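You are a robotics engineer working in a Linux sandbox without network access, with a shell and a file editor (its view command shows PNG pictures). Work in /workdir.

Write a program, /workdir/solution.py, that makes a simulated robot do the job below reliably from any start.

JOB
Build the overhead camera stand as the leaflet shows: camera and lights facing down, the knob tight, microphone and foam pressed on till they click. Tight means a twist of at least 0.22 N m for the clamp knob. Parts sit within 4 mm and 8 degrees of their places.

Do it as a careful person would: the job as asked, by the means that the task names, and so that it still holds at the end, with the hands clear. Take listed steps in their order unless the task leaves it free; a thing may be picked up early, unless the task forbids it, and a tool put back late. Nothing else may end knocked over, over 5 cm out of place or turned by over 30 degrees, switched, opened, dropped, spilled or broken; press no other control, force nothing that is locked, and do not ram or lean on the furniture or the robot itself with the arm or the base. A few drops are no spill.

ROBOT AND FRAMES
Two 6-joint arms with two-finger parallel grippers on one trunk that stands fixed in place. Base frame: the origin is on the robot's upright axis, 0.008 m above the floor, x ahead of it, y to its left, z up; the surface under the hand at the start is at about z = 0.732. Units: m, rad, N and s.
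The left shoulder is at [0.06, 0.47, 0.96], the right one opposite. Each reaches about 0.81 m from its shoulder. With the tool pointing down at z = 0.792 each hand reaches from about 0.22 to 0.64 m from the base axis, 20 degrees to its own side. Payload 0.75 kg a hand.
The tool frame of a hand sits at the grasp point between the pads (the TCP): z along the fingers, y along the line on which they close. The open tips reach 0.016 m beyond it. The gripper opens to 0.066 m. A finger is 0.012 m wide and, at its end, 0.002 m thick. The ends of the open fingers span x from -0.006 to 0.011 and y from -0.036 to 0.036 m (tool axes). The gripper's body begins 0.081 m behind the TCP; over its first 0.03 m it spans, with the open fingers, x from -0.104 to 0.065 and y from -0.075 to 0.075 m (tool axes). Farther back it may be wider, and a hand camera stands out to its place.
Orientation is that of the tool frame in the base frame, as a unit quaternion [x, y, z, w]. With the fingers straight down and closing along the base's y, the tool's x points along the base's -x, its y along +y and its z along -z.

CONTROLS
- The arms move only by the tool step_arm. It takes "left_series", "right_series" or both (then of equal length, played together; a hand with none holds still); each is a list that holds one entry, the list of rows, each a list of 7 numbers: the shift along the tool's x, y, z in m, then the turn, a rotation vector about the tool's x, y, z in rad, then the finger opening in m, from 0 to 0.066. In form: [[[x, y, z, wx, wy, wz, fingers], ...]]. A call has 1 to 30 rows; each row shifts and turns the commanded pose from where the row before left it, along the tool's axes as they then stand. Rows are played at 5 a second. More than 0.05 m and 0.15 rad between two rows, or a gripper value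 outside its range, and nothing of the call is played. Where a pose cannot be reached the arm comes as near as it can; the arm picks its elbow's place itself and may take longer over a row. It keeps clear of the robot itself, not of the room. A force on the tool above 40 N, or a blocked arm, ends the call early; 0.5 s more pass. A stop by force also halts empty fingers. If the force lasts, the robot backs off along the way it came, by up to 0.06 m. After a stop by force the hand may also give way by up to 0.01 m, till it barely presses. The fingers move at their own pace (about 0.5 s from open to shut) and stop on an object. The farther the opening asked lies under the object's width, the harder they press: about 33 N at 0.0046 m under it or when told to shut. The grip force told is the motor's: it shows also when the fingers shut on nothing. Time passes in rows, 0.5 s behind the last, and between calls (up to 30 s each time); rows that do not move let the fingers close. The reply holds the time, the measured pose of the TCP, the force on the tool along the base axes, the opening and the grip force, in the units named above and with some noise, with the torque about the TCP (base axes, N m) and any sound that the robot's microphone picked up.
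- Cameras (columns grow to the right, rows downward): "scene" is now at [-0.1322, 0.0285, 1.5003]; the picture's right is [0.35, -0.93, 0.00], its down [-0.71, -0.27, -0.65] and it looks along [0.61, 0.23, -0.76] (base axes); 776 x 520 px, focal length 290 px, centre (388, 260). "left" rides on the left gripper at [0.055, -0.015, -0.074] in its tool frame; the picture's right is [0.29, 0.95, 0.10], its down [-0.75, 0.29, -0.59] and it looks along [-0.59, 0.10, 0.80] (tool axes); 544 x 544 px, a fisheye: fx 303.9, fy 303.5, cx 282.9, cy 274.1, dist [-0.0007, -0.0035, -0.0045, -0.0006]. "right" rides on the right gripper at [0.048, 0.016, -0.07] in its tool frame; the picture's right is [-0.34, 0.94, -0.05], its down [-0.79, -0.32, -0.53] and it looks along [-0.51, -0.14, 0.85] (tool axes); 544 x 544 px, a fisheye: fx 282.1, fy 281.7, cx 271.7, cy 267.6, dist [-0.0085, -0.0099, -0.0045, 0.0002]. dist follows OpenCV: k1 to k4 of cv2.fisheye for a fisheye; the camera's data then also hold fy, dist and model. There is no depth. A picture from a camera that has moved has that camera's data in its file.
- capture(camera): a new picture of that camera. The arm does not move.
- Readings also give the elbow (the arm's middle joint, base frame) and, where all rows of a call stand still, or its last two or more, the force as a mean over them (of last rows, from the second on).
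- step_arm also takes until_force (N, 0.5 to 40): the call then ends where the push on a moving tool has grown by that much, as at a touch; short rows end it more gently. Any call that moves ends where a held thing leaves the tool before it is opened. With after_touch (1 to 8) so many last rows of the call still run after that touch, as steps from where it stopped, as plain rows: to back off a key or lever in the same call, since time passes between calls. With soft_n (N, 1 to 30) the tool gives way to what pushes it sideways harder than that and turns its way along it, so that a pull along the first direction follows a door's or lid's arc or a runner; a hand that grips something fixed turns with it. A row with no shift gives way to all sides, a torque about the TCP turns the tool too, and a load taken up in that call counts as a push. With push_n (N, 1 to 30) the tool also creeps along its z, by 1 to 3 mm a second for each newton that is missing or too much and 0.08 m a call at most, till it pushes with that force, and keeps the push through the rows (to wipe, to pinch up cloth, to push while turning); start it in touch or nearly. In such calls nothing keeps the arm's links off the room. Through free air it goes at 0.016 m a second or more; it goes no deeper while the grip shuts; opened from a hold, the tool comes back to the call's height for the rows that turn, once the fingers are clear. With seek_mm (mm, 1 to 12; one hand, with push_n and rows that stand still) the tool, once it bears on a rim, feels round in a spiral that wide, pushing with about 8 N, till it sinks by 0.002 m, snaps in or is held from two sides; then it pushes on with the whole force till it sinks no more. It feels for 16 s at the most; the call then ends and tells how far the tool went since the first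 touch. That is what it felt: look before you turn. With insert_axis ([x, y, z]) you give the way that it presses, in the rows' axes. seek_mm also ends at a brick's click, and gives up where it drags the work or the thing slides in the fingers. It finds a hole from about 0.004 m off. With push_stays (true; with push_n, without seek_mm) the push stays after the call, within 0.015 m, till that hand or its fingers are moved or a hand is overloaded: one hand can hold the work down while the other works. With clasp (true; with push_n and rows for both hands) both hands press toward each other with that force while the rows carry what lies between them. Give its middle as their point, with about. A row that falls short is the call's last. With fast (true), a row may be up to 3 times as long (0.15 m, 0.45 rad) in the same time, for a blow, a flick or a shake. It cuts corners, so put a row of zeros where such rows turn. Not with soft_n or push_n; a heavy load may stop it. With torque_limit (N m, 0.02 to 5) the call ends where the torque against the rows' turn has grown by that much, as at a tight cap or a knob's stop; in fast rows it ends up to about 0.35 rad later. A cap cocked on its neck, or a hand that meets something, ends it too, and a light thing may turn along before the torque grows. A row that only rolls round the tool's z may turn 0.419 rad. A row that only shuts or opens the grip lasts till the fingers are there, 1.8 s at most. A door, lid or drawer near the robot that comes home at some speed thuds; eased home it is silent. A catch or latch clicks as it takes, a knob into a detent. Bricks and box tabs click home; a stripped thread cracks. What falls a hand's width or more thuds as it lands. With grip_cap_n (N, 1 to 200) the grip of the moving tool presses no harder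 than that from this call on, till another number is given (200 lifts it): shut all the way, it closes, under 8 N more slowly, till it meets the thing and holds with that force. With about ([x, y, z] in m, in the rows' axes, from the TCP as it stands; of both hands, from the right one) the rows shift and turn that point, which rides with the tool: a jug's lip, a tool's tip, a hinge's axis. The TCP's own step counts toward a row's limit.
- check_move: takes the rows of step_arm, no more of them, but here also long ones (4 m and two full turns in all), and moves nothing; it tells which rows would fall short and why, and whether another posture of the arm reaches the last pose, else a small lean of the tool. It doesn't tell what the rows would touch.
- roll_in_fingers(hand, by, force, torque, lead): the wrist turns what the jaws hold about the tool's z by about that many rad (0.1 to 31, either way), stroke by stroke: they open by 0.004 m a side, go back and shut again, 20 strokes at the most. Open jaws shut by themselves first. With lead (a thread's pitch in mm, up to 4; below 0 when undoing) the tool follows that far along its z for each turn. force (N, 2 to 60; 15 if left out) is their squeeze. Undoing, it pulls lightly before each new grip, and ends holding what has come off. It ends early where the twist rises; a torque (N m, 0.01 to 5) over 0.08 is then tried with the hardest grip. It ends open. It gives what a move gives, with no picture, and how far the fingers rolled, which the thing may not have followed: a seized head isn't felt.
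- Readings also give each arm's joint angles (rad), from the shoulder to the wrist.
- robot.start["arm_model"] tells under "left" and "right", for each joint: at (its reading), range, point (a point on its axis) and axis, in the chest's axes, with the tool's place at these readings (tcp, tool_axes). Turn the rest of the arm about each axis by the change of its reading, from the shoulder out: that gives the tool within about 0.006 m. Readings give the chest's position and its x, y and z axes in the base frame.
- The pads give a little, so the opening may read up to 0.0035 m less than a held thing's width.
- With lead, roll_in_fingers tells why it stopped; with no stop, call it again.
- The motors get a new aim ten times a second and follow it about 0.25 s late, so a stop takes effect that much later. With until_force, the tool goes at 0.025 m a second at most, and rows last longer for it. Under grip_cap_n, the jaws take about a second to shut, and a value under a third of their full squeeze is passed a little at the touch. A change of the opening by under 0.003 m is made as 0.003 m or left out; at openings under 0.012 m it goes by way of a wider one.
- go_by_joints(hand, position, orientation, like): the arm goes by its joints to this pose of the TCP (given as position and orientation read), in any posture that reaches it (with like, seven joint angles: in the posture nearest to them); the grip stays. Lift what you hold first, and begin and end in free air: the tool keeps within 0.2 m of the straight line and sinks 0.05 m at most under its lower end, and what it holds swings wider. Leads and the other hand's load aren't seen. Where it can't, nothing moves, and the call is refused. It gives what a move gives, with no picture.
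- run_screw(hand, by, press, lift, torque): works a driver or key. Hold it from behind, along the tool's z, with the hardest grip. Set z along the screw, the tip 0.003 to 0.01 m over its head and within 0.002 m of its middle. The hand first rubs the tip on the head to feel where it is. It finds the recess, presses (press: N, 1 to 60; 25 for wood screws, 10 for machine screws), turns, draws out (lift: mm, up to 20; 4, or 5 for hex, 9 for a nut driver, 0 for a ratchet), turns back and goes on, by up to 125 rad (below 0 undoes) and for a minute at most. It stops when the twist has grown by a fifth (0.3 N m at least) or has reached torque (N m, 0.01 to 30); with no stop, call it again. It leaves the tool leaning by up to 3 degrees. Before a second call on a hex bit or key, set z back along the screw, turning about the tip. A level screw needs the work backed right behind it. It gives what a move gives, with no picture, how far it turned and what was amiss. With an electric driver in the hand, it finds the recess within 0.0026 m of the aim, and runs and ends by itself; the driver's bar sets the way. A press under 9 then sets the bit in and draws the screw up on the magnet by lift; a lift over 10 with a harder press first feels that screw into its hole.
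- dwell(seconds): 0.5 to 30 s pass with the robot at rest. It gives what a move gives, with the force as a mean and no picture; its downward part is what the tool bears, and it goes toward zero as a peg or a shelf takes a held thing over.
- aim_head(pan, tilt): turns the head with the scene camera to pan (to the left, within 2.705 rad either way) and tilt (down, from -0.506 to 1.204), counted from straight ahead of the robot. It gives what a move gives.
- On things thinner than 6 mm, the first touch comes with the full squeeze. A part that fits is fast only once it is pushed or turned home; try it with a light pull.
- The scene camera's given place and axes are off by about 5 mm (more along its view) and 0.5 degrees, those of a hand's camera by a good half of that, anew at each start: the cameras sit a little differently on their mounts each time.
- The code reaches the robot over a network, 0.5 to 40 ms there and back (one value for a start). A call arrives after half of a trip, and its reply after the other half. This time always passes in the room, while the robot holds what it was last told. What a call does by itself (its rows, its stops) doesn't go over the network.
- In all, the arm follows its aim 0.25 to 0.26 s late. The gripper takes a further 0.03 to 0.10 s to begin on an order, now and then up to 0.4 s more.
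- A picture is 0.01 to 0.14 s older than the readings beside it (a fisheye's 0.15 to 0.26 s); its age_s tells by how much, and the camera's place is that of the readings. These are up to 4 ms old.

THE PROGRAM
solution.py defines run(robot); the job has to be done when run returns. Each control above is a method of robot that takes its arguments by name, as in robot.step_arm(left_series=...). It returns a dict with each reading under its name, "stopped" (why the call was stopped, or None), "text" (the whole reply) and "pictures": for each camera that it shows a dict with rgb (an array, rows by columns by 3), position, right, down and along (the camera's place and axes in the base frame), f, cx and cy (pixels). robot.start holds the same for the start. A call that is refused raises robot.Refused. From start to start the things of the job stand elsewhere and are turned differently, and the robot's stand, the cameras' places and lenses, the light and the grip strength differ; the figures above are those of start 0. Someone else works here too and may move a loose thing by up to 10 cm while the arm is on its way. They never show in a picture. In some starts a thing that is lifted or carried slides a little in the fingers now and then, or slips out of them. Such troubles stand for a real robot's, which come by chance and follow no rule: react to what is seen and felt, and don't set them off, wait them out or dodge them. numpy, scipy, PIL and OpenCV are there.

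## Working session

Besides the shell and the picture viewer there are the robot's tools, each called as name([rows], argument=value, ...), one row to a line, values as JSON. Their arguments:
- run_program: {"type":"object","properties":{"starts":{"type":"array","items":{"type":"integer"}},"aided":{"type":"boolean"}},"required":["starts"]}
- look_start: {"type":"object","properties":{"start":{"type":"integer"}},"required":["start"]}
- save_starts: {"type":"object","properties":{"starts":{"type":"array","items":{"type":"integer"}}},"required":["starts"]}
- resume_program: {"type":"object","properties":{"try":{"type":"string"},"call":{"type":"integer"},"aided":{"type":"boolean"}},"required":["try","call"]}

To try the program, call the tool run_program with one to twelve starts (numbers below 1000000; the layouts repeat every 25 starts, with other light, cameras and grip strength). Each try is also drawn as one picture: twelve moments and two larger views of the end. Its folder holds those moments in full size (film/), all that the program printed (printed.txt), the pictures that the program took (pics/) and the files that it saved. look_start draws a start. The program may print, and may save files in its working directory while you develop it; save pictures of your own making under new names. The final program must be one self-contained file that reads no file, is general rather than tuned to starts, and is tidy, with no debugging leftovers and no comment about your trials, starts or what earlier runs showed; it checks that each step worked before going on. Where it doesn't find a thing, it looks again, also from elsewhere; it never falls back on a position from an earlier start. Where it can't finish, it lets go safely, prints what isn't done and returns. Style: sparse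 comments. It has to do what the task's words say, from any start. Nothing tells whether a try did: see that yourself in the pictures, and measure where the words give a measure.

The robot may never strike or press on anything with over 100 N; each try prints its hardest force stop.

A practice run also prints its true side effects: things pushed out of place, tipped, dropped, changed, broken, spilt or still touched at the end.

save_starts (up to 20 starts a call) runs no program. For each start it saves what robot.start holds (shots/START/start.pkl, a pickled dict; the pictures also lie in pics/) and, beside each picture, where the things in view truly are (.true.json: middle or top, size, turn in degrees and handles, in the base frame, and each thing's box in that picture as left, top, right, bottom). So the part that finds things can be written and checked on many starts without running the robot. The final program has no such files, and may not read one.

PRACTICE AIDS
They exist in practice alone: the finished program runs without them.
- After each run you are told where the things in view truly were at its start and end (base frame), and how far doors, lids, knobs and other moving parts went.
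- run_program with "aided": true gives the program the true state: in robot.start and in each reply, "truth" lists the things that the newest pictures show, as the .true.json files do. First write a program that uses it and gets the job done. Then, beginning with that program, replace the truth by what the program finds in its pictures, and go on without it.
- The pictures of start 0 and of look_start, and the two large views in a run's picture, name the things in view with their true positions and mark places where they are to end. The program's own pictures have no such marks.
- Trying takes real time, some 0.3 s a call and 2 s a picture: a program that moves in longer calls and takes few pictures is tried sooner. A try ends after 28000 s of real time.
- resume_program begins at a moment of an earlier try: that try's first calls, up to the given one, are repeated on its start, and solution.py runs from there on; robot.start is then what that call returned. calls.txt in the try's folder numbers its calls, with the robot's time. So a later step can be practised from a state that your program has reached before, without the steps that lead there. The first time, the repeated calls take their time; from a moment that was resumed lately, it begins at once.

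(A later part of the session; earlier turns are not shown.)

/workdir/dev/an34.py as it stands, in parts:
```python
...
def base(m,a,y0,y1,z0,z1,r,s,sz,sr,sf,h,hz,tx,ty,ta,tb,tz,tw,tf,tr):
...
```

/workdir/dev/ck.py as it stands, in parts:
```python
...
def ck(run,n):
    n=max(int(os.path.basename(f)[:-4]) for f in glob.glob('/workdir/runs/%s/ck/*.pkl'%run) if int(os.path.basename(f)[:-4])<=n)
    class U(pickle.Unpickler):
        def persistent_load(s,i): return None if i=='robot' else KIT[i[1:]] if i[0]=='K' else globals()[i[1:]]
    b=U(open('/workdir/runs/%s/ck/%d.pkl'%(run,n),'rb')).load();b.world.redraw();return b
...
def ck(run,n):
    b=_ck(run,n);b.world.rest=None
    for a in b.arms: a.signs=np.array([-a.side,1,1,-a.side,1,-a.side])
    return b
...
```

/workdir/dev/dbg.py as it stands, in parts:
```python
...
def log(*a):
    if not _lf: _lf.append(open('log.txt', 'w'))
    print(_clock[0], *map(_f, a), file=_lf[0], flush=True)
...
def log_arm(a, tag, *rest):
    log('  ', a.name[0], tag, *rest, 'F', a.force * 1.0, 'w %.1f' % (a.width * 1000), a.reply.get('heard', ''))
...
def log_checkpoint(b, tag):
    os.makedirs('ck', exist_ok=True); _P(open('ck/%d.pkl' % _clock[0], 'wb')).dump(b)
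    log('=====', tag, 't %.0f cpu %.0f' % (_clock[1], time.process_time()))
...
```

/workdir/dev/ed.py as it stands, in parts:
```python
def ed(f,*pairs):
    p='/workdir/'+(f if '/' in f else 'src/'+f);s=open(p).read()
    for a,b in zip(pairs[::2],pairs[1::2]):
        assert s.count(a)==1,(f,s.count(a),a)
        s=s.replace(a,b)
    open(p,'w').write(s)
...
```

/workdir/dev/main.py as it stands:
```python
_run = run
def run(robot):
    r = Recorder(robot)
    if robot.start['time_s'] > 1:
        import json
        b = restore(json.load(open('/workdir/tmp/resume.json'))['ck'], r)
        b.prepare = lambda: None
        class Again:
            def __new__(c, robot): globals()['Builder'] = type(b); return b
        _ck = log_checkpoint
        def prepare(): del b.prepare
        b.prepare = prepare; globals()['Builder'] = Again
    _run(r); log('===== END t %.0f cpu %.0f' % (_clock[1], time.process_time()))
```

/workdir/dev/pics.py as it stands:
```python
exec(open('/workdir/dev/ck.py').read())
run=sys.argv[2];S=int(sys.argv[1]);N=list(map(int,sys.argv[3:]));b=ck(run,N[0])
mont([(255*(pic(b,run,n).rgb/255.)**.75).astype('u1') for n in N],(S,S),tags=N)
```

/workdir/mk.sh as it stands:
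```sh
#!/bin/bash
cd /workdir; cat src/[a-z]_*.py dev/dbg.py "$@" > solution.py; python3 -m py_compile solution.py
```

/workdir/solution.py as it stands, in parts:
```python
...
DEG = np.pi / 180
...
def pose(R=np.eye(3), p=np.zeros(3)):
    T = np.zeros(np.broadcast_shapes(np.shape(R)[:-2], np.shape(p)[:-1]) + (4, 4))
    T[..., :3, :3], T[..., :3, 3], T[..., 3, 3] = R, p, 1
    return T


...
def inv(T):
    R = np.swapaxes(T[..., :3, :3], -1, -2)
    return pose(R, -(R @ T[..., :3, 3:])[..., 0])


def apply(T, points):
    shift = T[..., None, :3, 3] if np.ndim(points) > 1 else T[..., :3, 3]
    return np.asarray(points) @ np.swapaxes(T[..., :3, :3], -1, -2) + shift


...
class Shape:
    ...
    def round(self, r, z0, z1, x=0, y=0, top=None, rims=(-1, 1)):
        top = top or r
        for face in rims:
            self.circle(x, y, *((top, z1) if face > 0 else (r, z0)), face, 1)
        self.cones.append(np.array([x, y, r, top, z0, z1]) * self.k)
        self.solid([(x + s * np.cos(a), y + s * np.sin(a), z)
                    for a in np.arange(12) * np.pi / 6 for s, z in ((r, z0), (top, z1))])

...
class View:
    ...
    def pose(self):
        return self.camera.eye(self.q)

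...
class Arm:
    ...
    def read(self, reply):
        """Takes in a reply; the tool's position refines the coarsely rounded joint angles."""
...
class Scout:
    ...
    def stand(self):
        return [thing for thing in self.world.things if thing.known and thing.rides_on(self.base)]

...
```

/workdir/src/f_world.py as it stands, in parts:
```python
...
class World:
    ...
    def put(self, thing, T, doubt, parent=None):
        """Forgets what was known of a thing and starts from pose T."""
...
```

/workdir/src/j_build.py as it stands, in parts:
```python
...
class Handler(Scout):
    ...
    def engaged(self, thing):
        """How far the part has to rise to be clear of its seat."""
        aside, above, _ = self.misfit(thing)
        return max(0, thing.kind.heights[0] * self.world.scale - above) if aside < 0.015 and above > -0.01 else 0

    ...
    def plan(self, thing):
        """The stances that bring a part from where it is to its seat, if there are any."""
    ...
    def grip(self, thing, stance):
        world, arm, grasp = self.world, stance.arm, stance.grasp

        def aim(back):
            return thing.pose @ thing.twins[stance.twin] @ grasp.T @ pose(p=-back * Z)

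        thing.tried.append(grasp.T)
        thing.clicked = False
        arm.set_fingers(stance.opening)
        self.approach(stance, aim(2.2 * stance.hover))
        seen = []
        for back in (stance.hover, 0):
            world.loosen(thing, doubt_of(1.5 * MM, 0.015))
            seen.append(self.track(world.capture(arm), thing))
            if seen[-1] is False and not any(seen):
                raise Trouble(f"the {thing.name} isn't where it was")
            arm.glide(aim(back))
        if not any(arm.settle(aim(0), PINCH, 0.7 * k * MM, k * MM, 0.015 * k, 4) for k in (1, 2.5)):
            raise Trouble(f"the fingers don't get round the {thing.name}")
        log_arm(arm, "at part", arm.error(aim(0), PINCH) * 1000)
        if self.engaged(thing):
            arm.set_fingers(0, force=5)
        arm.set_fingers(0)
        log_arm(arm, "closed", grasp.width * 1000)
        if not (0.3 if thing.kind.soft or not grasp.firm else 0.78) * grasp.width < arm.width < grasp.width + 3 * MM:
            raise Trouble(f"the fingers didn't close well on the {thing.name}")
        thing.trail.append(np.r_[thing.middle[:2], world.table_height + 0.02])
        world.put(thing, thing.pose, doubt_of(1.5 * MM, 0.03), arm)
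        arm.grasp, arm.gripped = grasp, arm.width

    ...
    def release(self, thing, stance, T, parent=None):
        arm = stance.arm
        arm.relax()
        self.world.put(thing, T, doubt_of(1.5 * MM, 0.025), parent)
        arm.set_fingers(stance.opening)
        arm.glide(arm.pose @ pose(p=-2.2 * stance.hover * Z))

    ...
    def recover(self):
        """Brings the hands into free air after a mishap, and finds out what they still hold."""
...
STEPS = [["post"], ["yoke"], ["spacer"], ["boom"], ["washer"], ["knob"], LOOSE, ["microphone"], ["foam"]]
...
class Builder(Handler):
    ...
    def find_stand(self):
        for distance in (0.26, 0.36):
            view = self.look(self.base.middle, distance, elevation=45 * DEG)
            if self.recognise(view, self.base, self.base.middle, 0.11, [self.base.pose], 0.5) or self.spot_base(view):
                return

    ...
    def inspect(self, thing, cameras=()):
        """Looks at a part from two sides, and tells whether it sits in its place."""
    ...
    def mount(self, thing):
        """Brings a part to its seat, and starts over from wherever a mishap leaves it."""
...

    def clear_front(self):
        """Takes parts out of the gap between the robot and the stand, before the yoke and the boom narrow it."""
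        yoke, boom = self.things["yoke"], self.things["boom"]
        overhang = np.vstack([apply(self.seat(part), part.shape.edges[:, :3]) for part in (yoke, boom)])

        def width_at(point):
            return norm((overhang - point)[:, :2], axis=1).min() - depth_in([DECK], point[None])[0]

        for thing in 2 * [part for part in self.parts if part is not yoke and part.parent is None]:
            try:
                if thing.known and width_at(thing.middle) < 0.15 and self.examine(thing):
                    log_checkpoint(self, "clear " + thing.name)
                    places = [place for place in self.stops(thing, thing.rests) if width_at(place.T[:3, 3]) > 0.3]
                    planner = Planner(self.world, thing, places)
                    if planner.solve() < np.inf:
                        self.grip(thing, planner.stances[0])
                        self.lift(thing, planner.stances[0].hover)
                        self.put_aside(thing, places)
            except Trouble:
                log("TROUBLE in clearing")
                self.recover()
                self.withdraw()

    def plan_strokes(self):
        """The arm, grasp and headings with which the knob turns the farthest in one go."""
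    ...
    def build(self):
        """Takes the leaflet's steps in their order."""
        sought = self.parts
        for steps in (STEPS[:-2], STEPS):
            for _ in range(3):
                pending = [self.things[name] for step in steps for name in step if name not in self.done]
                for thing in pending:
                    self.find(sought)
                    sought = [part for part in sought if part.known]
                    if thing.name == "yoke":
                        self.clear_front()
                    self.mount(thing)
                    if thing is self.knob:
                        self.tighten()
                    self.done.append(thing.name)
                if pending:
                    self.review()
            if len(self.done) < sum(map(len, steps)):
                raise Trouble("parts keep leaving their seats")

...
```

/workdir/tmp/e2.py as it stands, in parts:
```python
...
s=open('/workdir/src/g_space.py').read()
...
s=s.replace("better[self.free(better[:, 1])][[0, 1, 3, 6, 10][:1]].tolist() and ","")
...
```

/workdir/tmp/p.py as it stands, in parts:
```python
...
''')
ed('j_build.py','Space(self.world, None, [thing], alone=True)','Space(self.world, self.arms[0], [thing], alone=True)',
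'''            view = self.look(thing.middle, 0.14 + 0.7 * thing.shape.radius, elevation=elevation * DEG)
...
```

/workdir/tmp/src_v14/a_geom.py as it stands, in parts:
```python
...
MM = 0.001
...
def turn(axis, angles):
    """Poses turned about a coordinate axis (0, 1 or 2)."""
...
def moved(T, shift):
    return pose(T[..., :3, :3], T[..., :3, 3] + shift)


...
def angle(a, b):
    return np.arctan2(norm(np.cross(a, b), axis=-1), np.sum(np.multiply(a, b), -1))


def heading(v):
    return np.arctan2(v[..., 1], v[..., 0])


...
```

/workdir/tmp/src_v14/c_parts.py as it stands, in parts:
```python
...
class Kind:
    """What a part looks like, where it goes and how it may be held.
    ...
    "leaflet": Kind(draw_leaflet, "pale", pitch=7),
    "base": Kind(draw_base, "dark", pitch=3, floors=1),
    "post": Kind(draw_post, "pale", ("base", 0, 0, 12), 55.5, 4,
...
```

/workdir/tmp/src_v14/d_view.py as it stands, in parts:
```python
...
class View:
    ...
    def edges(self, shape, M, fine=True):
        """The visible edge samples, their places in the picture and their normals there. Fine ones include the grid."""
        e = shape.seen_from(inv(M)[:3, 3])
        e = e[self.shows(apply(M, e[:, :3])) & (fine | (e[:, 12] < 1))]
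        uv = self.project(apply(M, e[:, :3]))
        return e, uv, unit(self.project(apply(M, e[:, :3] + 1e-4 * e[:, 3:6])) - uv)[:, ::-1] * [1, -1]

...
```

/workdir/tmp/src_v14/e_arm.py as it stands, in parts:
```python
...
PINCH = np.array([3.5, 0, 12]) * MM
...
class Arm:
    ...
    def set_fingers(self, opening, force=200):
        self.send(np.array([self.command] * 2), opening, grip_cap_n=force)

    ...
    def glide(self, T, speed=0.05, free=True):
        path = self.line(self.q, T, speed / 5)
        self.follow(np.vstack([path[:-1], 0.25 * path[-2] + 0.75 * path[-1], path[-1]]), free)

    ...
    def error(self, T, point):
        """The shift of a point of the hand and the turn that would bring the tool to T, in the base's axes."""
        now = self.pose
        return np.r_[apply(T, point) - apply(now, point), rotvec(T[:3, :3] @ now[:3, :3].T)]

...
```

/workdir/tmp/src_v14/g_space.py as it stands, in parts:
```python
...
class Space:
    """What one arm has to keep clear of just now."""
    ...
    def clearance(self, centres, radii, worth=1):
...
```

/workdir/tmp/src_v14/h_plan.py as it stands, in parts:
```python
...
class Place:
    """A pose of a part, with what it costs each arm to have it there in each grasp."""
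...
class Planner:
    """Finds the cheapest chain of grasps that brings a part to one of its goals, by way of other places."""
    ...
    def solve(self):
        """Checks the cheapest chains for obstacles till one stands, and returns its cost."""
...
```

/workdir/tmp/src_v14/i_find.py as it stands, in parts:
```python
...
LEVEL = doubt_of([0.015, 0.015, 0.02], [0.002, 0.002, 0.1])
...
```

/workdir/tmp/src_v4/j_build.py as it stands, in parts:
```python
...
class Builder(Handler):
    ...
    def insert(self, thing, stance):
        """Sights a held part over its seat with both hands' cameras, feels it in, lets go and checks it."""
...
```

View /workdir/tmp/b.png

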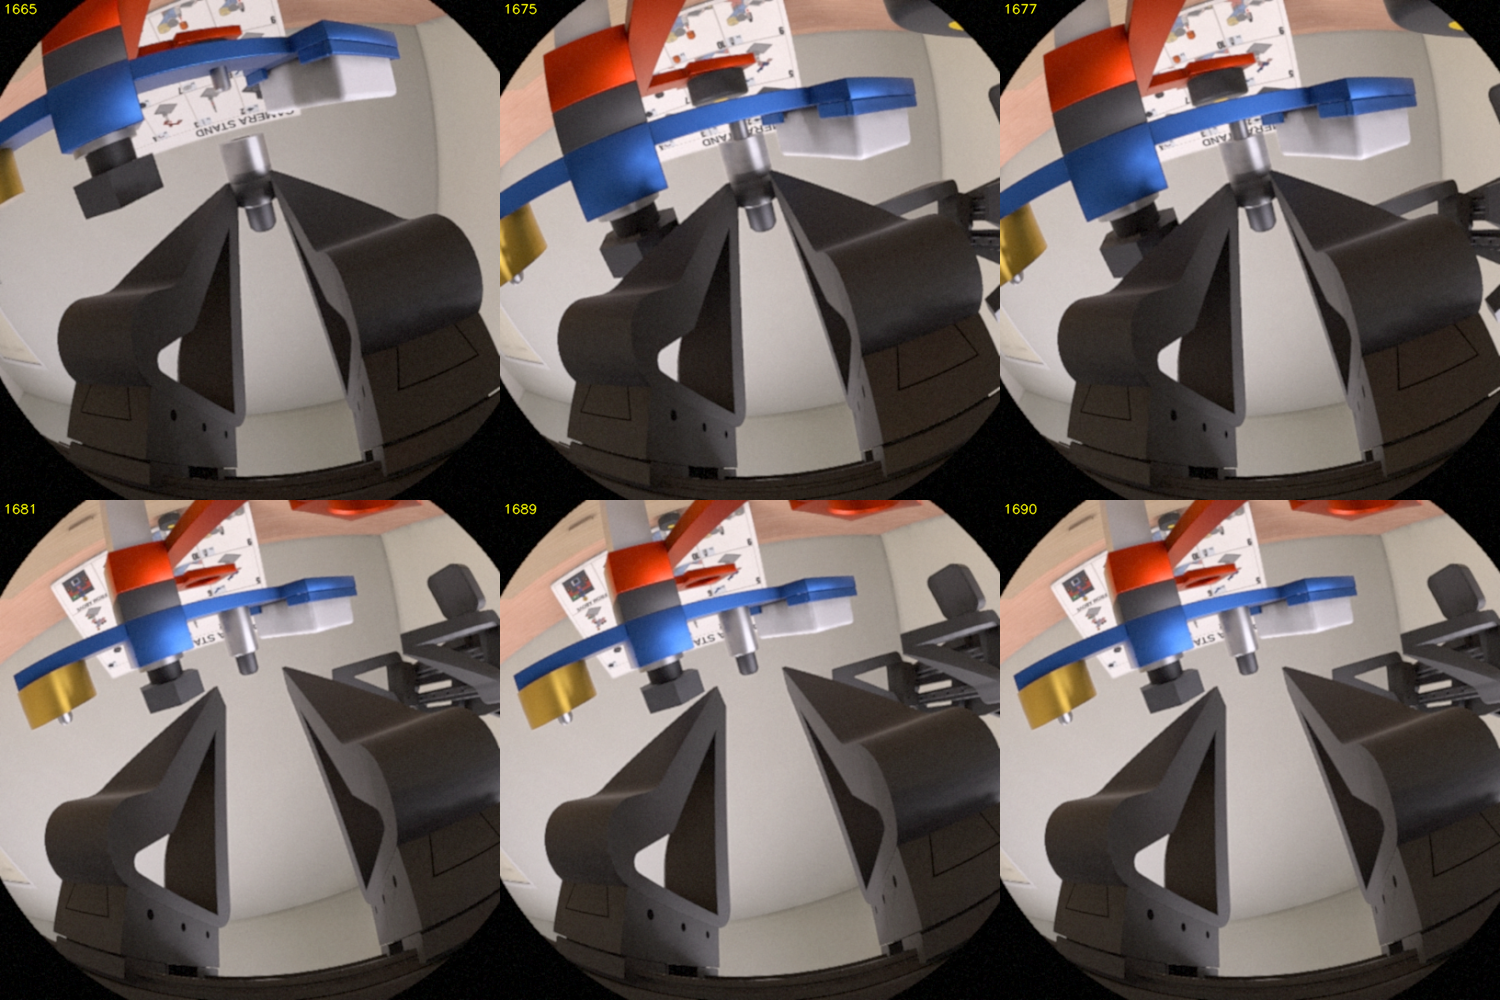

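View /workdir/tmp/a.png

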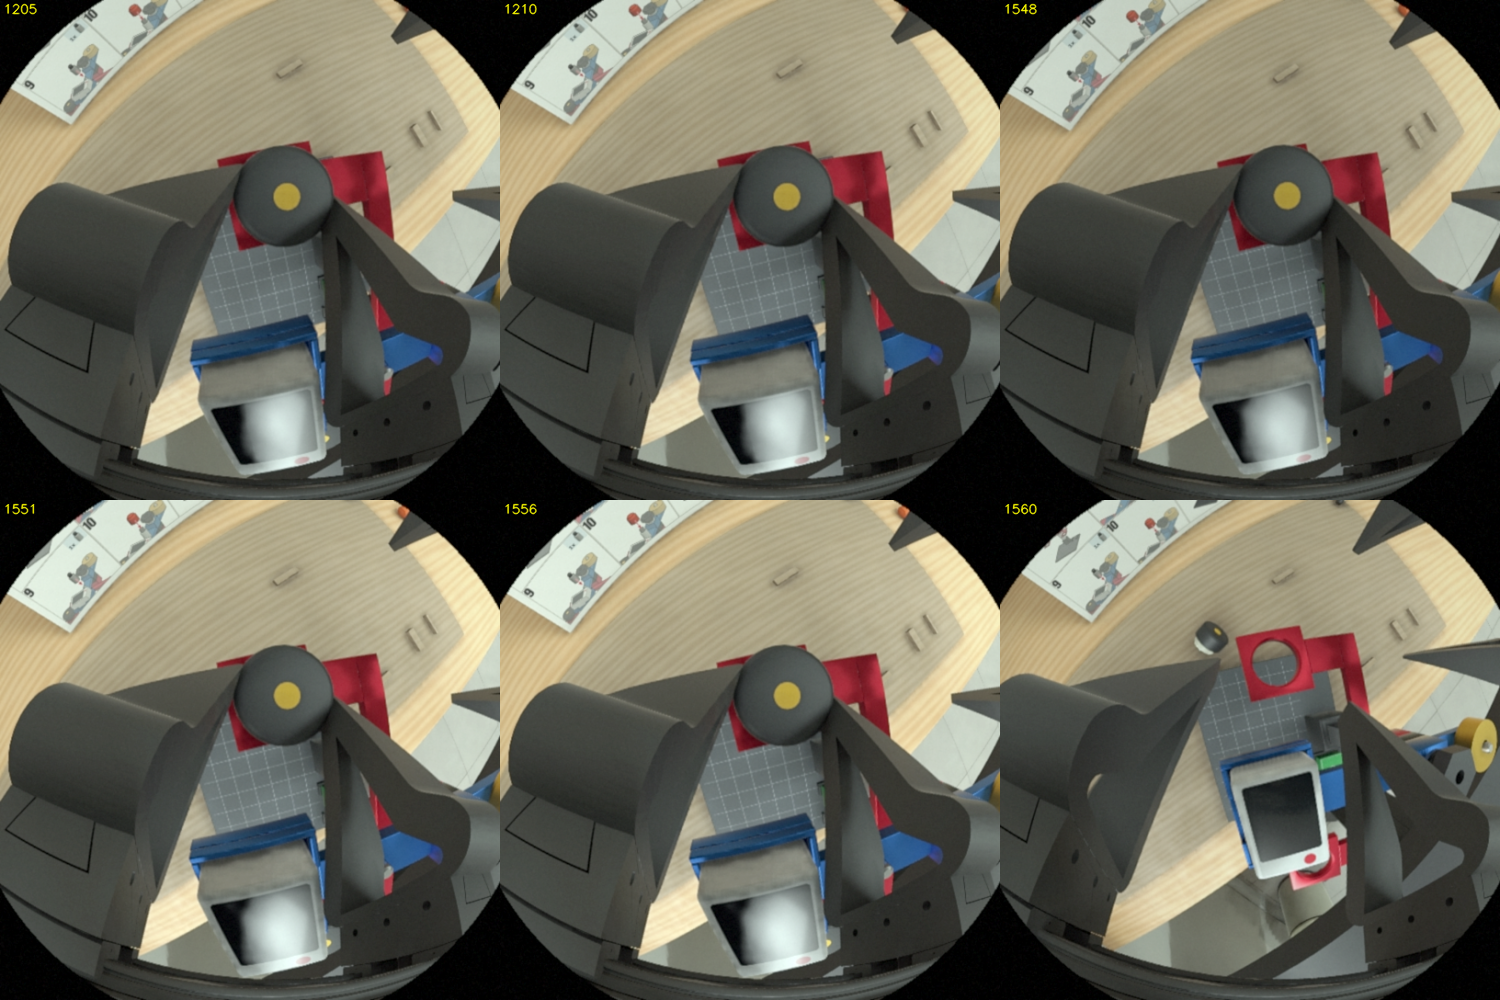

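```bash
cd /workdir; cmp solution.py tmp/final_v14.py && echo final-in-place; uptime; ps aux --sort=-%cpu | head -4 | cut -c1-150
for r in runs/0[2-6]*_start*; do n=${r##*start}; if [ $((n%25)) = 1 ]; then echo $r $(tail -1 $r/printed.txt 2>/dev/null| cut -c1-70) '|' $(grep -c thud $r/log.txt 2>/dev/null); fi; done
for r in 064_start226 064_start251 062_start226 062_start225; do echo $r; grep -E "misfit (post|yoke|boom)" runs/$r/log.txt | uniq | awk '$4<5' | tr '\n' ';' | cut -c1-400; echo; done
python3 - <<'E'
exec(open('/workdir/dev/ck.py').read())
for run in('064_start251','064_start226'):
  for f in sorted(int(os.path.basename(f)[:-4]) for f in glob.glob('/workdir/runs/%s/ck/*.pkl'%run))[:20:2]:
    b=ck(run,f)
    print(run,f,'scale %.3f'%b.world.scale,[(n,(b.things[n].pose[:2,2]/DEG).round(1).tolist()) for n in('base','post','yoke','boom') if b.things[n] in b.stand()], apply(inv(b.board.pose),b.base.middle).round(3))
print(b.board.shape.points.min(0),b.board.shape.points.max(0))
print(apply(inv(b.board.pose)@b.base.pose,b.base.shape.corners[0]).round(3))
E
sed -n 1,16p src/c_parts.py; sed -n 26,42p src/c_parts.py
```

```text
final-in-place
 21:56:58 up  4:20,  0 users,  load average: 0.03, 0.08, 0.16
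USER       PID %CPU %MEM    VSZ   RSS TTY      STAT START   TIME COMMAND
root         1  0.8  0.3  65208 13212 ?        S<Ll 17:36   2:06 /process_api --firecracker-init --addr 0.0.0.0:2024 --max-ws-buffer-size 32768 --bloc
root       461  0.4  0.0      0     0 ?        I    17:36   1:11 [kdamond.0]
runs/020_start1 Not done: post, yoke, spacer, boom, washer, knob, battery, first light | 0
runs/021_start51 Not done: microphone, foam. | 0
runs/032_start101 The stand is built. | 0
runs/036_start126 The stand is built. | 0
runs/047_start151 Not done: knob, battery, weight, camera, first light, second light, mi | 0
runs/058_start176 |
runs/059_start201 |
runs/062_start226 The stand is built. | 0
runs/063_start226 |
runs/064_start226 Not done: first light, second light. | 4
runs/064_start251 Not done: first light, microphone, foam. | 1
064_start226
167   misfit post 0.1 -0.7 0.8;245   misfit yoke 0.5 0.0 1.3;427   misfit boom 0.4 -0.1 2.1;

064_start251
165   misfit post 1.5 -0.6 0.5;243   misfit yoke 0.4 -0.3 1.3;417   misfit boom 0.2 0.2 2.1;

062_start226
169   misfit post 0.2 -0.9 0.9;247   misfit yoke 0.6 0.1 1.3;450   misfit boom 0.4 -0.1 1.9;

062_start225
129   misfit post 0.3 -0.3 0.7;304   misfit yoke 0.7 0.3 1.3;456   misfit boom 0.3 -0.4 1.8;

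064_start251 59 scale 0.942 [('base', [-0.1, -0.0])] [ 0.02 -0.1   0.03]
064_start251 165 scale 0.943 [('base', [-0.3, 0.0]), ('post', [-0.7, 0.2])] [ 0.02 -0.1   0.03]
064_start251 312 scale 0.942 [('base', [-0.7, -0.1]), ('post', [-0.6, 0.4]), ('yoke', [0.5, 1.3])] [ 0.02 -0.1   0.03]
064_start251 417 scale 0.941 [('base', [-0.9, -0.1]), ('post', [-1.1, 0.1]), ('yoke', [-0.3, 1.0]), ('boom', [-0.1, 1.9])] [ 0.02 -0.1   0.03]
064_start251 532 scale 0.941 [('base', [-1.1, -0.1]), ('post', [-1.0, 0.1]), ('yoke', [0.2, 1.5]), ('boom', [0.2, 1.8])] [ 0.02 -0.1   0.03]
064_start251 930 scale 0.941 [('base', [-1.2, -0.2]), ('post', [-1.3, -0.2]), ('yoke', [-1.3, -0.0]), ('boom', [-1.4, 0.1])] [ 0.02 -0.1   0.03]
064_start251 1048 scale 0.941 [('base', [-1.3, -0.2]), ('post', [-1.3, -0.3]), ('yoke', [-1.1, -0.4]), ('boom', [-1.3, -0.1])] [ 0.02 -0.1   0.03]
064_start251 1167 scale 0.941 [('base', [-1.3, -0.2]), ('post', [-1.2, 0.1]), ('yoke', [-1.0, 0.3]), ('boom', [-1.3, 0.5])] [ 0.02 -0.09  0.03]
064_start251 1588 scale 0.943 [('base', [-1.3, -0.2]), ('post', [-1.2, 0.1]), ('yoke', [-0.9, -0.0]), ('boom', [-0.9, 0.3])] [ 0.02 -0.09  0.03]
064_start251 2042 scale 0.944 [('base', [-1.3, -0.3]), ('post', [-1.1, 0.1]), ('yoke', [-1.1, 0.1]), ('boom', [-1.4, 0.5])] [ 0.02 -0.1   0.03]
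064_start226 67 scale 0.943 [('base', [-0.1, 0.1])] [ 0.02 -0.09  0.03]
064_start226 167 scale 0.942 [('base', [-0.2, -0.0]), ('post', [-1.0, 0.1])] [ 0.02 -0.1   0.03]
064_start226 318 scale 0.943 [('base', [-0.7, -0.1]), ('post', [-0.7, 0.3]), ('yoke', [0.4, 1.3])] [ 0.02 -0.1   0.03]
064_start226 427 scale 0.943 [('base', [-1.0, -0.1]), ('post', [-0.7, 0.0]), ('yoke', [-0.1, 1.4]), ('boom', [0.3, 1.8])] [ 0.02 -0.1   0.03]
064_start226 550 scale 0.943 [('base', [-1.0, -0.1]), ('post', [-0.9, -0.0]), ('yoke', [0.2, 1.4]), ('boom', [-0.1, 1.9])] [ 0.02 -0.09  0.03]
064_start226 990 scale 0.942 [('base', [-1.2, -0.2]), ('post', [-1.0, 0.1]), ('yoke', [-1.0, 0.2]), ('boom', [-1.4, 0.4])] [ 0.02 -0.09  0.03]
064_start226 1141 scale 0.943 [('base', [-1.2, -0.2]), ('post', [-1.0, 0.2]), ('yoke', [-1.0, 0.2]), ('boom', [-1.4, 0.4])] [ 0.02 -0.09  0.03]
064_start226 1259 scale 0.943 [('base', [-1.2, -0.2]), ('post', [-1.0, 0.0]), ('yoke', [-1.3, 0.2]), ('boom', [-1.1, 0.4])] [ 0.02 -0.09  0.03]
064_start226 1368 scale 0.943 [('base', [-1.3, -0.3]), ('post', [-1.3, -0.4]), ('yoke', [-1.1, -0.4]), ('boom', [-1.2, -0.2])] [ 0.02 -0.1   0.03]
064_start226 1483 scale 0.943 [('base', [-1.3, -0.2]), ('post', [-1.4, 0.1]), ('yoke', [-1.1, 0.4]), ('boom', [-1.0, 0.3])] [ 0.02 -0.1   0.03]
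[-0.38 -0.15 -0.01] [0.38 0.15 0.01]
[[-0.01  0.03  0.01]
 [-0.1  -0.14  0.  ]
 [ 0.05 -0.22  0.  ]
 [ 0.14 -0.05  0.  ]
 [-0.01  0.03  0.01]
 [-0.1  -0.14  0.01]
 [ 0.05 -0.22  0.01]
 [ 0.14 -0.05  0.01]]


# ---------------------------------------------------------------- the kit
# Sizes in mm. Each part's z is up as built, its y points to the stand's rear and its origin is at its foot.

COLOURS = ("dark", "pale", "red", "orange", "yellow", "green", "blue", "steel")


def draw_board(m):
    m.box(-400, 400, -160, 160, -8, 0, foot=False)
    ribs = [(x, y, 20, 3) for x in (-350, -190) for y in (36, 82)] + [(x, 108, 4, 12) for x in (-330, -210)]
    for x, y, a, b in ribs + [(180, 63, 18, 3), (180, -110, 30, 3), (279, -103, 6, 15), (325, -103, 2, 15)]:
        m.box(x - a, x + a, y - b, y + b, 0.7, 8)
    m.round(8, 0, 7, -235, -30, rims=())


def draw_base(m):
    m.outline(-10.1, 10.1, -10.1, 10.1, 66.1, sunk=True)
    for x in range(-80, 81, 20):
        m.segment((x, -144, 12), (x, -20, 12), line=True)
    for y in range(-132, -31, 20):
        m.segment((-92, y, 12), (92, y, 12), line=True)
    m.fillet = 1
    m.box(-99.85, 99.85, -151.8, 27.8, 2.1, 12)
    m.box(-18.8, 18.8, -18.8, 18.8, 12, 67.7, foot=False)
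    m.tray(62, 0, 28.6, 19.6, 12, 18.7)
    m.paint("dark", [(x, y, 12) for x in (-90, -50, 50, 90) for y in (-142, -82, -42, 23)])


def draw_post(m):
    m.box(-10, 10, -10, 10, 0, 150.3)
    m.box(-6, 6, -6, 6, 150.3, 207, foot=False)
    m.round(3.75, 207, 222.7, rims=(1,))
```

```bash
cd /workdir && cp tmp/src_v14/*.py src/ && sed -i '/^Thing.nudge/d' dev/dbg.py && grep -n "class Kind" -A22 src/c_parts.py && grep -n "def put" -A22 src/f_world.py && python3 - <<'E'
import sys; sys.path.insert(0,'dev')
from ed import ed
ed('c_parts.py','"base": Kind(draw_base, "dark", pitch=3, floors=1),','"base": Kind(draw_base, "dark", grips=[((0, 0, 54), axis, 37.6, 6) for axis in (X, Y)], pitch=3, floors=1),')
ed('j_build.py',
'''        if self.engaged(thing):
            arm.set_fingers(0, force=5)''','''        if thing is self.base or self.engaged(thing):
            arm.set_fingers(0, force=5)''',
'''    def clear_front(self):
''','''    def way_onto_board(self):
        """The freest shift that brings a rear corner of the base onto the board, if one juts far out and there is room."""
        base, board = self.base, self.board
        rear = [corner for corner in base.shape.corners[0] if corner[1] > 0]
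        overhang = board.shape.points[:, 1].min() - apply(inv(board.pose) @ base.pose, rear)[:, 1].min()
        shifts = np.array([board.pose[:3, :3] @ (x, overhang - 6 * MM, 0) for x in np.array([0, -12, 12, -24, 24]) * MM])
        outline = apply(base.pose, base.shape.edges[:, :3] * [1, 1, 0] + 0.01 * Z)
        ways = np.hstack([outline + share * shifts[:, None] for share in (0.5, 0.75, 1)])
        room = Space(self.world, self.arms[0], self.stand(), alone=True).clearance(ways, 0).clip(max=6 * MM)
        log("overhang", overhang, room * 1000)
        return shifts[room.argmax()] if overhang > 0.04 and room.max() > 2 * MM else None

    def steady_base(self):
        """Draws an overhanging base onto the board, since the stand would rock on three feet."""
        world, base = self.world, self.base
        for _ in range(2):
            if (shift := self.way_onto_board()) is None:
                return
            planner = Planner(world, base, [Place(base, base.pose)])
            if planner.solve() == np.inf:
                return
            stance, height = planner.stances[0], base.pose[2, 3]
            log_checkpoint(self, "steady")
            try:
                self.grip(base, stance)
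                for T in moved(stance.arm.pose, np.array([0.01 * Z, 0.01 * Z + shift, shift])):
                    stance.arm.glide(T, 0.03, free=False)
                    log_arm(stance.arm, "drawn", stance.arm.error(T, PINCH) * 1000)
                self.release(base, stance, base.pose)
            except Trouble:
                log("TROUBLE in steadying")
                world.put(base, base.pose, LEVEL)
                self.recover()
            world.put(base, moved(turn(2, heading(base.pose[:3, 0])), np.r_[base.pose[:2, 3], height]), LEVEL)
            self.find_stand()
            self.inspect(self.things["post"])
            self.mount(self.things["post"])

    def clear_front(self):
''',
'''                        self.clear_front()
''','''                        self.steady_base()
                        self.clear_front()
''')
E
./mk.sh dev/main.py
cat > dev/an86.py <<'E'
exec(open('/workdir/dev/ck.py').read())
def show(st): return [(s.arm.name[0], s.T[:3, 3].round(2).tolist(), "l%.0f" % (angle((s.T @ s.grasp.T)[:3, 2], -Z) / DEG), round(float(s.cost), 1)) for s in st]
for r in sorted(glob.glob('/workdir/runs/06[024]*')):
    b=ck(os.path.basename(r),260);print(os.path.basename(r),b.way_onto_board())
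b=ck('064_start251',165);sh=b.way_onto_board();print(sh*1000)
p=Planner(b.world,b.base,[Place(b.base,b.base.pose)]);print(p.solve(),show(p.stances),p.stances and p.stances[0].opening)
def f(a):
    n,name=a
    b=ck('062_start226',n);b.world.put(b.base,moved(b.base.pose,sh),LEVEL)
    if name=='tighten': r=b.plan_strokes();return name,r[0].name,len(r[2])
    return name,show(b.plan(b.things[name]))
import multiprocessing as mp
with mp.Pool(2) as P:
    for o in P.imap(f,[(169,'yoke'),(247,'spacer'),(336,'boom'),(450,'washer'),(512,'knob'),(567,'tighten'),(925,'battery'),(1517,'weight'),(1582,'camera'),(1716,'first light'),(1771,'second light'),(1854,'microphone'),(1919,'foam')]): print(*o)
E
timeout 170 python3 dev/an86.py
```

```text
192:class Kind:
193-    """What a part looks like, where it goes and how it may be held.
194-
195-    seat: the part that carries it and its place there; rise: how far above that it first meets its seat,
196-    of which lead is a loose fit; drop: how far above its seat it has to be let go; clicks: it is a push fit;
197-    sides: turns about z that leave it the same (0: round); flips: it fits either way up;
198-    floors: how many of its solids are too flat to hide anything; soft: it squashes in the grip;
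199-    grips: middle, closing axis and width of each pinch, with how far the fingertips reach past the middle
200-    and, if need be, beside it;
201-    shoulders: pinches that can't slide down when the part is pressed; tips: it may be set in one edge first;
202-    shunned: a side of the seat from which the hand had better not bring it in.
203-    """
204-
205-    def __init__(self, draw, colours, seat=None, rise=0, sides=1, grips=(), flips=False, pitch=1.5,
206-                 lead=0, drop=0, clicks=False, floors=0, soft=False, shoulders=(), tips=False, shunned=(0, 0, 0)):
207-        self.draw, self.seat, self.sides, self.grips, self.pitch = draw, seat, sides, grips, pitch
208-        self.heights, self.clicks, self.floors = np.array([rise, rise - lead, drop]) * MM, clicks, floors
209-        self.colours = [COLOURS.index(colour) for colour in colours.split()]
210-        self.keyed, self.soft, self.shoulders, self.tips = sides in (1, 2, 4), soft, shoulders, tips
211-        self.shunned, self.twins = shunned, spins(sides or 24)
212-        if flips:
213-            self.twins = np.concatenate([self.twins, self.twins @ turn(0, np.pi)])
214-
115:    def put(self, thing, T, doubt, parent=None):
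116-        """Forgets what was known of a thing and starts from pose T."""
117-        for arm in self.arms:
118-            arm.held = thing if arm is parent else None if arm.held is thing else arm.held
119-        thing.parent, thing.local = parent, T if parent is None else inv(parent.pose) @ T
120-        slot = self.slot[thing, "local"]
121-        self.P[slot], self.P[:, slot] = 0, 0
122-        self.loosen(thing, doubt)
123-
124-    def forget(self, thing):
125-        if thing.known:
126-            thing.trail.append(np.r_[thing.middle[:2], self.table_height + 0.02])
127-        self.put(thing, None, doubt_of(0, 0))
128-
129-    def loosen(self, thing, doubt, pivot=None):
130-        A = adjoint(pose(p=thing.shape.middle if pivot is None else pivot))
131-        A[:, 5] *= thing.kind.sides > 0
132-        self.add((thing, "local"), A @ doubt @ A.T)
133-
134-    def effect(self, owner, frame):
135-        """How the state moves an arm's tool or a thing, as a step in the axes of frame."""
136-        J, back = np.zeros((6, len(self.P))), inv(frame)
137-        while isinstance(owner, Thing):
060_start198 None
060_start205 None
062_start206 None
062_start208 None
062_start225 None
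062_start226 [ 0.06 -0.01  0.  ]
062_start228 None
062_start229 None
062_start230 None
062_start232 None
062_start234 None
062_start235 None
062_start236 None
062_start237 None
064_start226 [ 0.06 -0.01 -0.  ]
064_start251 [ 0.06 -0.01  0.  ]
[60.93 -8.    0.06]
7.75568151473999 [('l', [0.42, -0.02, 0.76], 'l52', 3.9), ('l', [0.42, -0.02, 0.76], 'l52', 3.9)] 0.0494427072201678
yoke [('l', [0.61, 0.3, 0.76], 'l30', 2.7), ('l', [0.48, -0.03, 0.91], 'l31', 2.9)]
spacer [('l', [0.6, 0.39, 0.75], 'l30', 1.1), ('l', [0.48, -0.03, 0.93], 'l31', 2.1)]
boom [('r', [0.52, -0.14, 0.76], 'l8', 0.1), ('r', [0.49, -0.22, 0.76], 'l7', 0.1), ('r', [0.49, -0.22, 0.76], 'l23', 1.5), ('r', [0.48, -0.03, 0.94], 'l23', 1.3)]
washer [('l', [0.55, 0.26, 0.76], 'l30', 1.6), ('l', [0.48, -0.03, 0.97], 'l31', 2.4)]
knob [('l', [0.37, 0.18, 0.75], 'l29', 1.0), ('l', [0.48, -0.03, 0.97], 'l31', 1.5)]
tighten right 22
battery [('r', [0.36, -0.26, 0.76], 'l28', 0.9), ('r', [0.43, 0.0, 0.77], 'l41', 2.5)]
weight [('l', [0.39, 0.24, 0.75], 'l37', 1.4), ('l', [0.45, -0.07, 0.95], 'l39', 2.7)]
camera [('r', [0.34, -0.15, 0.75], 'l2', 0.1), ('r', [0.49, -0.18, 0.75], 'l2', 0.0), ('r', [0.49, -0.18, 0.75], 'l42', 1.8), ('r', [0.53, 0.05, 0.94], 'l41', 6.5)]
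first light [('l', [0.49, 0.26, 0.75], 'l7', 0.1), ('l', [0.46, 0.07, 0.9], 'l9', 0.4)]
second light [('l', [0.53, 0.2, 0.75], 'l45', 2.3), ('l', [0.46, -0.13, 0.76], 'l45', 9.6), ('r', [0.46, -0.13, 0.76], 'l45', 2.0), ('r', [0.58, -0.01, 0.91], 'l45', 4.3)]
microphone [('r', [0.63, -0.36, 0.76], 'l8', 0.5), ('r', [0.5, -0.16, 0.76], 'l8', 0.4), ('r', [0.5, -0.16, 0.76], 'l53', 5.1), ('r', [0.5, 0.01, 0.95], 'l38', 4.4)]
foam [('r', [0.55, -0.42, 0.76], 'l41', 2.1), ('r', [0.5, 0.01, 0.97], 'l53', 3.0)]
```

```bash
cd /workdir && cat > dev/main_b.py <<'E'
STEPS[:] = [["post"], ["yoke"], [], []]
Builder.review = lambda self: None
E
cat dev/main.py >> dev/main_b.py; ./mk.sh dev/main_b.py
```

```text
(no output)
```

run_program(starts=[226,251])

```text
start 226: the program ran to its end; ended at 494 s after 343 calls; force stops 0; side effects: none; picture: runs/065_start226/film.png
truly, at the start (base frame, m): stand base middle [0.455, 0.028, 0.789], turned 146.0 degrees; post middle [0.625, 0.028, 0.766], turned -36.0 degrees; lamp yoke middle [0.645, 0.285, 0.774], turned 71.0 degrees; spacer block middle [0.603, 0.391, 0.764], turned -67.0 degrees; boom middle [0.494, -0.14, 0.779], turned -89.0 degrees; washer middle [0.55, 0.261, 0.765], turned 80.0 degrees; counterweight middle [0.39, 0.239, 0.758], turned 79.0 degrees; camera middle [0.342, -0.145, 0.763], turned -68.0 degrees; puck light middle [0.528, 0.197, 0.77], turned 54.0 degrees; puck light middle [0.489, 0.257, 0.77], turned 109.0 degrees; spare battery middle [0.356, -0.26, 0.764], turned -50.0 degrees; clamp knob middle [0.368, 0.18, 0.759], turned -30.0 degrees; microphone middle [0.628, -0.346, 0.765], turned 105.0 degrees; foam windshield middle [0.552, -0.414, 0.761], turned 165.0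 degrees; camera stand board middle [0.554, 0.035, 0.757], turned -98.0 degrees
truly, at the end (base frame, m): stand base middle [0.453, 0.029, 0.789], turned 146.0 degrees; post middle [0.419, -0.02, 0.873], turned -124.0 degrees; lamp yoke middle [0.44, 0.013, 0.919], turned 146.0 degrees; spacer block middle [0.603, 0.391, 0.764], turned -67.0 degrees; boom middle [0.494, -0.14, 0.779], turned -89.0 degrees; washer middle [0.55, 0.261, 0.765], turned 80.0 degrees; counterweight middle [0.39, 0.239, 0.758], turned 79.0 degrees; camera middle [0.342, -0.145, 0.763], turned -68.0 degrees; puck light middle [0.528, 0.197, 0.77], turned 54.0 degrees; puck light middle [0.489, 0.257, 0.77], turned 109.0 degrees; spare battery middle [0.356, -0.26, 0.764], turned -50.0 degrees; clamp knob middle [0.368, 0.18, 0.759], turned -30.0 degrees; microphone middle [0.627, -0.346, 0.765], turned -176.0 degrees; foam windshield middle [0.552, -0.414, 0.761], turned 165.0 degrees
The stand is built.

start 251: the program ran to its end; ended at 443 s after 303 calls; force stops 0; side effects: none; picture: runs/065_start251/film.png
truly, at the start (base frame, m): stand base middle [0.455, 0.027, 0.789], turned 146.0 degrees; post middle [0.625, 0.028, 0.766], turned -36.0 degrees; lamp yoke middle [0.645, 0.285, 0.774], turned 71.0 degrees; spacer block middle [0.603, 0.391, 0.764], turned -67.0 degrees; boom middle [0.494, -0.14, 0.779], turned -89.0 degrees; washer middle [0.55, 0.261, 0.765], turned 79.0 degrees; counterweight middle [0.39, 0.239, 0.758], turned 79.0 degrees; camera middle [0.342, -0.145, 0.763], turned -68.0 degrees; puck light middle [0.528, 0.197, 0.77], turned 54.0 degrees; puck light middle [0.489, 0.257, 0.77], turned 109.0 degrees; spare battery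 middle [0.356, -0.26, 0.764], turned -50.0 degrees; clamp knob middle [0.369, 0.18, 0.759], turned -30.0 degrees; microphone middle [0.628, -0.346, 0.765], turned 105.0 degrees; foam windshield middle [0.552, -0.414, 0.761], turned 165.0 degrees; camera stand board middle [0.554, 0.035, 0.757], turned -98.0 degrees
truly, at the end (base frame, m): stand base middle [0.453, 0.028, 0.789], turned 146.0 degrees; post middle [0.419, -0.02, 0.873], turned -124.0 degrees; lamp yoke middle [0.439, 0.012, 0.919], turned 146.0 degrees; spacer block middle [0.603, 0.391, 0.764], turned -67.0 degrees; boom middle [0.494, -0.14, 0.779], turned -89.0 degrees; washer middle [0.55, 0.261, 0.765], turned 79.0 degrees; counterweight middle [0.39, 0.239, 0.758], turned 79.0 degrees; camera middle [0.342, -0.145, 0.763], turned -68.0 degrees; puck light middle [0.528, 0.197, 0.77], turned 54.0 degrees; puck light middle [0.489, 0.257, 0.77], turned 109.0 degrees; spare battery middle [0.355, -0.26, 0.764], turned -50.0 degrees; clamp knob middle [0.369, 0.18, 0.759], turned -30.0 degrees; microphone middle [0.627, -0.346, 0.765], turned -176.0 degrees; foam windshield middle [0.552, -0.414, 0.761], turned 165.0 degrees
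The stand is built.
```

```bash
cd /workdir && cp tmp/final_v14.py solution.py; for r in runs/065*; do echo $r; grep -E "overhang|drawn|TROUBLE|misfit|at part|closed|base recog|EVENT" $r/log.txt | uniq | cut -c1-140; done; python3 - <<'E'
import glob,os,cv2,numpy as np,re
r=glob.glob('/workdir/runs/065_start251')[0]
n=[int(l.split()[0]) for l in open(r+'/log.txt') if 'drawn' in l]
os.system('python3 dev/pics.py 500 065_start251 %d %d %d %d %d %d'%(n[0]-10,n[0]-7,n[-1],n[-1]+9,n[-1]+15,n[-1]+70))
E
```

```text
runs/065_start226
9     see 1 s base recognise foot 7 ok 0.68 n955 s0 
75   misfit post 226.5 -3.8 97.1
86    l at part [-0.3 0.3 -0.5 -0.2 5.8 -0.2] F [-0.700 0.000 -0.800] w 36.0 
87    l closed 22.3 F [-2.6 1.6 2.4] w 18.3 
110   misfit post 137.2 8.1 97.2
123    l at part [0.9 0.2 -0.3 -2.1 -6.3 1.0] F [-1.8 -0.1 -0.9] w 33.1 
124    l closed 18.85 F [-0.300 0.100 -0.400] w 18.0 
193   misfit post 0.7 -0.9 1.4
193 overhang 0.06604 [6.0 6.0 6.0 6.0 0.6]
205    l at part [0.2 0.0 -0.0 -2.4 0.7 1.7] F [-4.8 3.8 1.4] w 49.0 
207    l closed 35.44 F [-2.7 2.7 2.1] w 35.7 
208    l drawn [0.5 -1.5 9.7 -11.5 -3.4 0.2] F [5.8 -5.9 -7.8] w 35.7 
208 TROUBLE in steadying
217     see 105 l base recognise foot 9 ok 0.67 n851 s0 [0.1 1.7 0.0 -7.5 8.2 -4.0]
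227   misfit post 0.3 -0.4 0.7
227 overhang 0.06738 [6.0 6.0 6.0 6.0 1.4]
242    l at part [-0.6 -0.2 0.8 -2.1 2.9 -1.4] F [1.1 -1.7 0.1] w 49.6 
244    l closed 35.43 F [2.6 -0.7 1.6] w 35.7 
245    l drawn [0.2 -1.2 9.5 -10.8 -1.2 -1.2] F [8.7 -9.2 -7.9] w 35.7 
245 TROUBLE in steadying
254     see 114 l base recognise foot 9 ok 0.72 n862 s0 [0.1 1.1 1.3 -6.2 7.7 -8.0]
264   misfit post 0.2 -0.2 0.4
274   misfit yoke 368.8 -151.6 75.5
283    l at part [0.5 0.3 0.5 -3.1 -3.7 0.1] F [1.100 -0.100 1.200] w 40.6 
284    l closed 26.36 F [1.4 0.7 3.8] w 25.5 
337   misfit yoke 0.5 0.0 1.4
runs/065_start251
9     see 1 s base recognise foot 18 ok 0.68 n952 s0 
71   misfit post 226.4 -3.5 97.1
80    l at part [0.0 0.4 -0.7 0.4 5.9 3.5] F [-6.0 4.2 1.7] w 36.0 
81    l closed 22.32 F [-0.1 0.5 2.7] w 18.4 
105   misfit post 139.1 8.1 97.6
114    l at part [-0.2 -0.6 0.7 -2.6 0.7 0.4] F [-4.8 3.5 1.5] w 33.1 
115    l closed 18.82 F [-3.6 2.9 1.2] w 18.0 
158   misfit post 1.0 -1.1 1.2
158 overhang 0.06571 [6.0 6.0 6.0 6.0 1.2]
171    l at part [0.2 -0.3 0.4 -5.7 3.0 3.7] F [-3.2 3.3 2.3] w 49.0 
173    l closed 35.39 F [-3.9 3.1 1.2] w 35.6 
174    l drawn [0.2 -0.7 9.8 -6.5 3.1 -5.8] F [8.7 -7.8 -9.4] w 35.6 
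174 TROUBLE in steadying
183     see 95 l base recognise foot 9 ok 0.67 n867 s0 [0.2 1.3 0.9 -7.0 8.1 -10.2]
193   misfit post 0.3 -0.2 0.5
193 overhang 0.06766 [6.0 6.0 6.0 6.0 1.1]
204    l at part [0.2 0.1 -0.6 -1.2 5.9 -4.4] F [-5.0 2.8 1.6] w 49.7 
206    l closed 35.37 F [-4.8 3.7 1.0] w 35.6 
207    l drawn [0.4 -0.6 9.6 -8.3 0.2 -2.1] F [8.5 -8.9 -9.0] w 35.6 
207 TROUBLE in steadying
216     see 104 l base recognise foot 9 ok 0.69 n868 s0 [0.7 0.5 1.2 -5.3 6.9 -9.6]
226   misfit post 0.1 -0.1 0.3
236   misfit yoke 368.9 -151.8 75.5
248    l at part [0.1 -0.0 -0.1 -0.8 -5.1 1.8] F [-2.9 -0.1 0.5] w 40.7 
249    l closed 26.32 F [-3.3 0.8 1.3] w 25.6 
297   misfit yoke 0.5 -0.2 1.5
```

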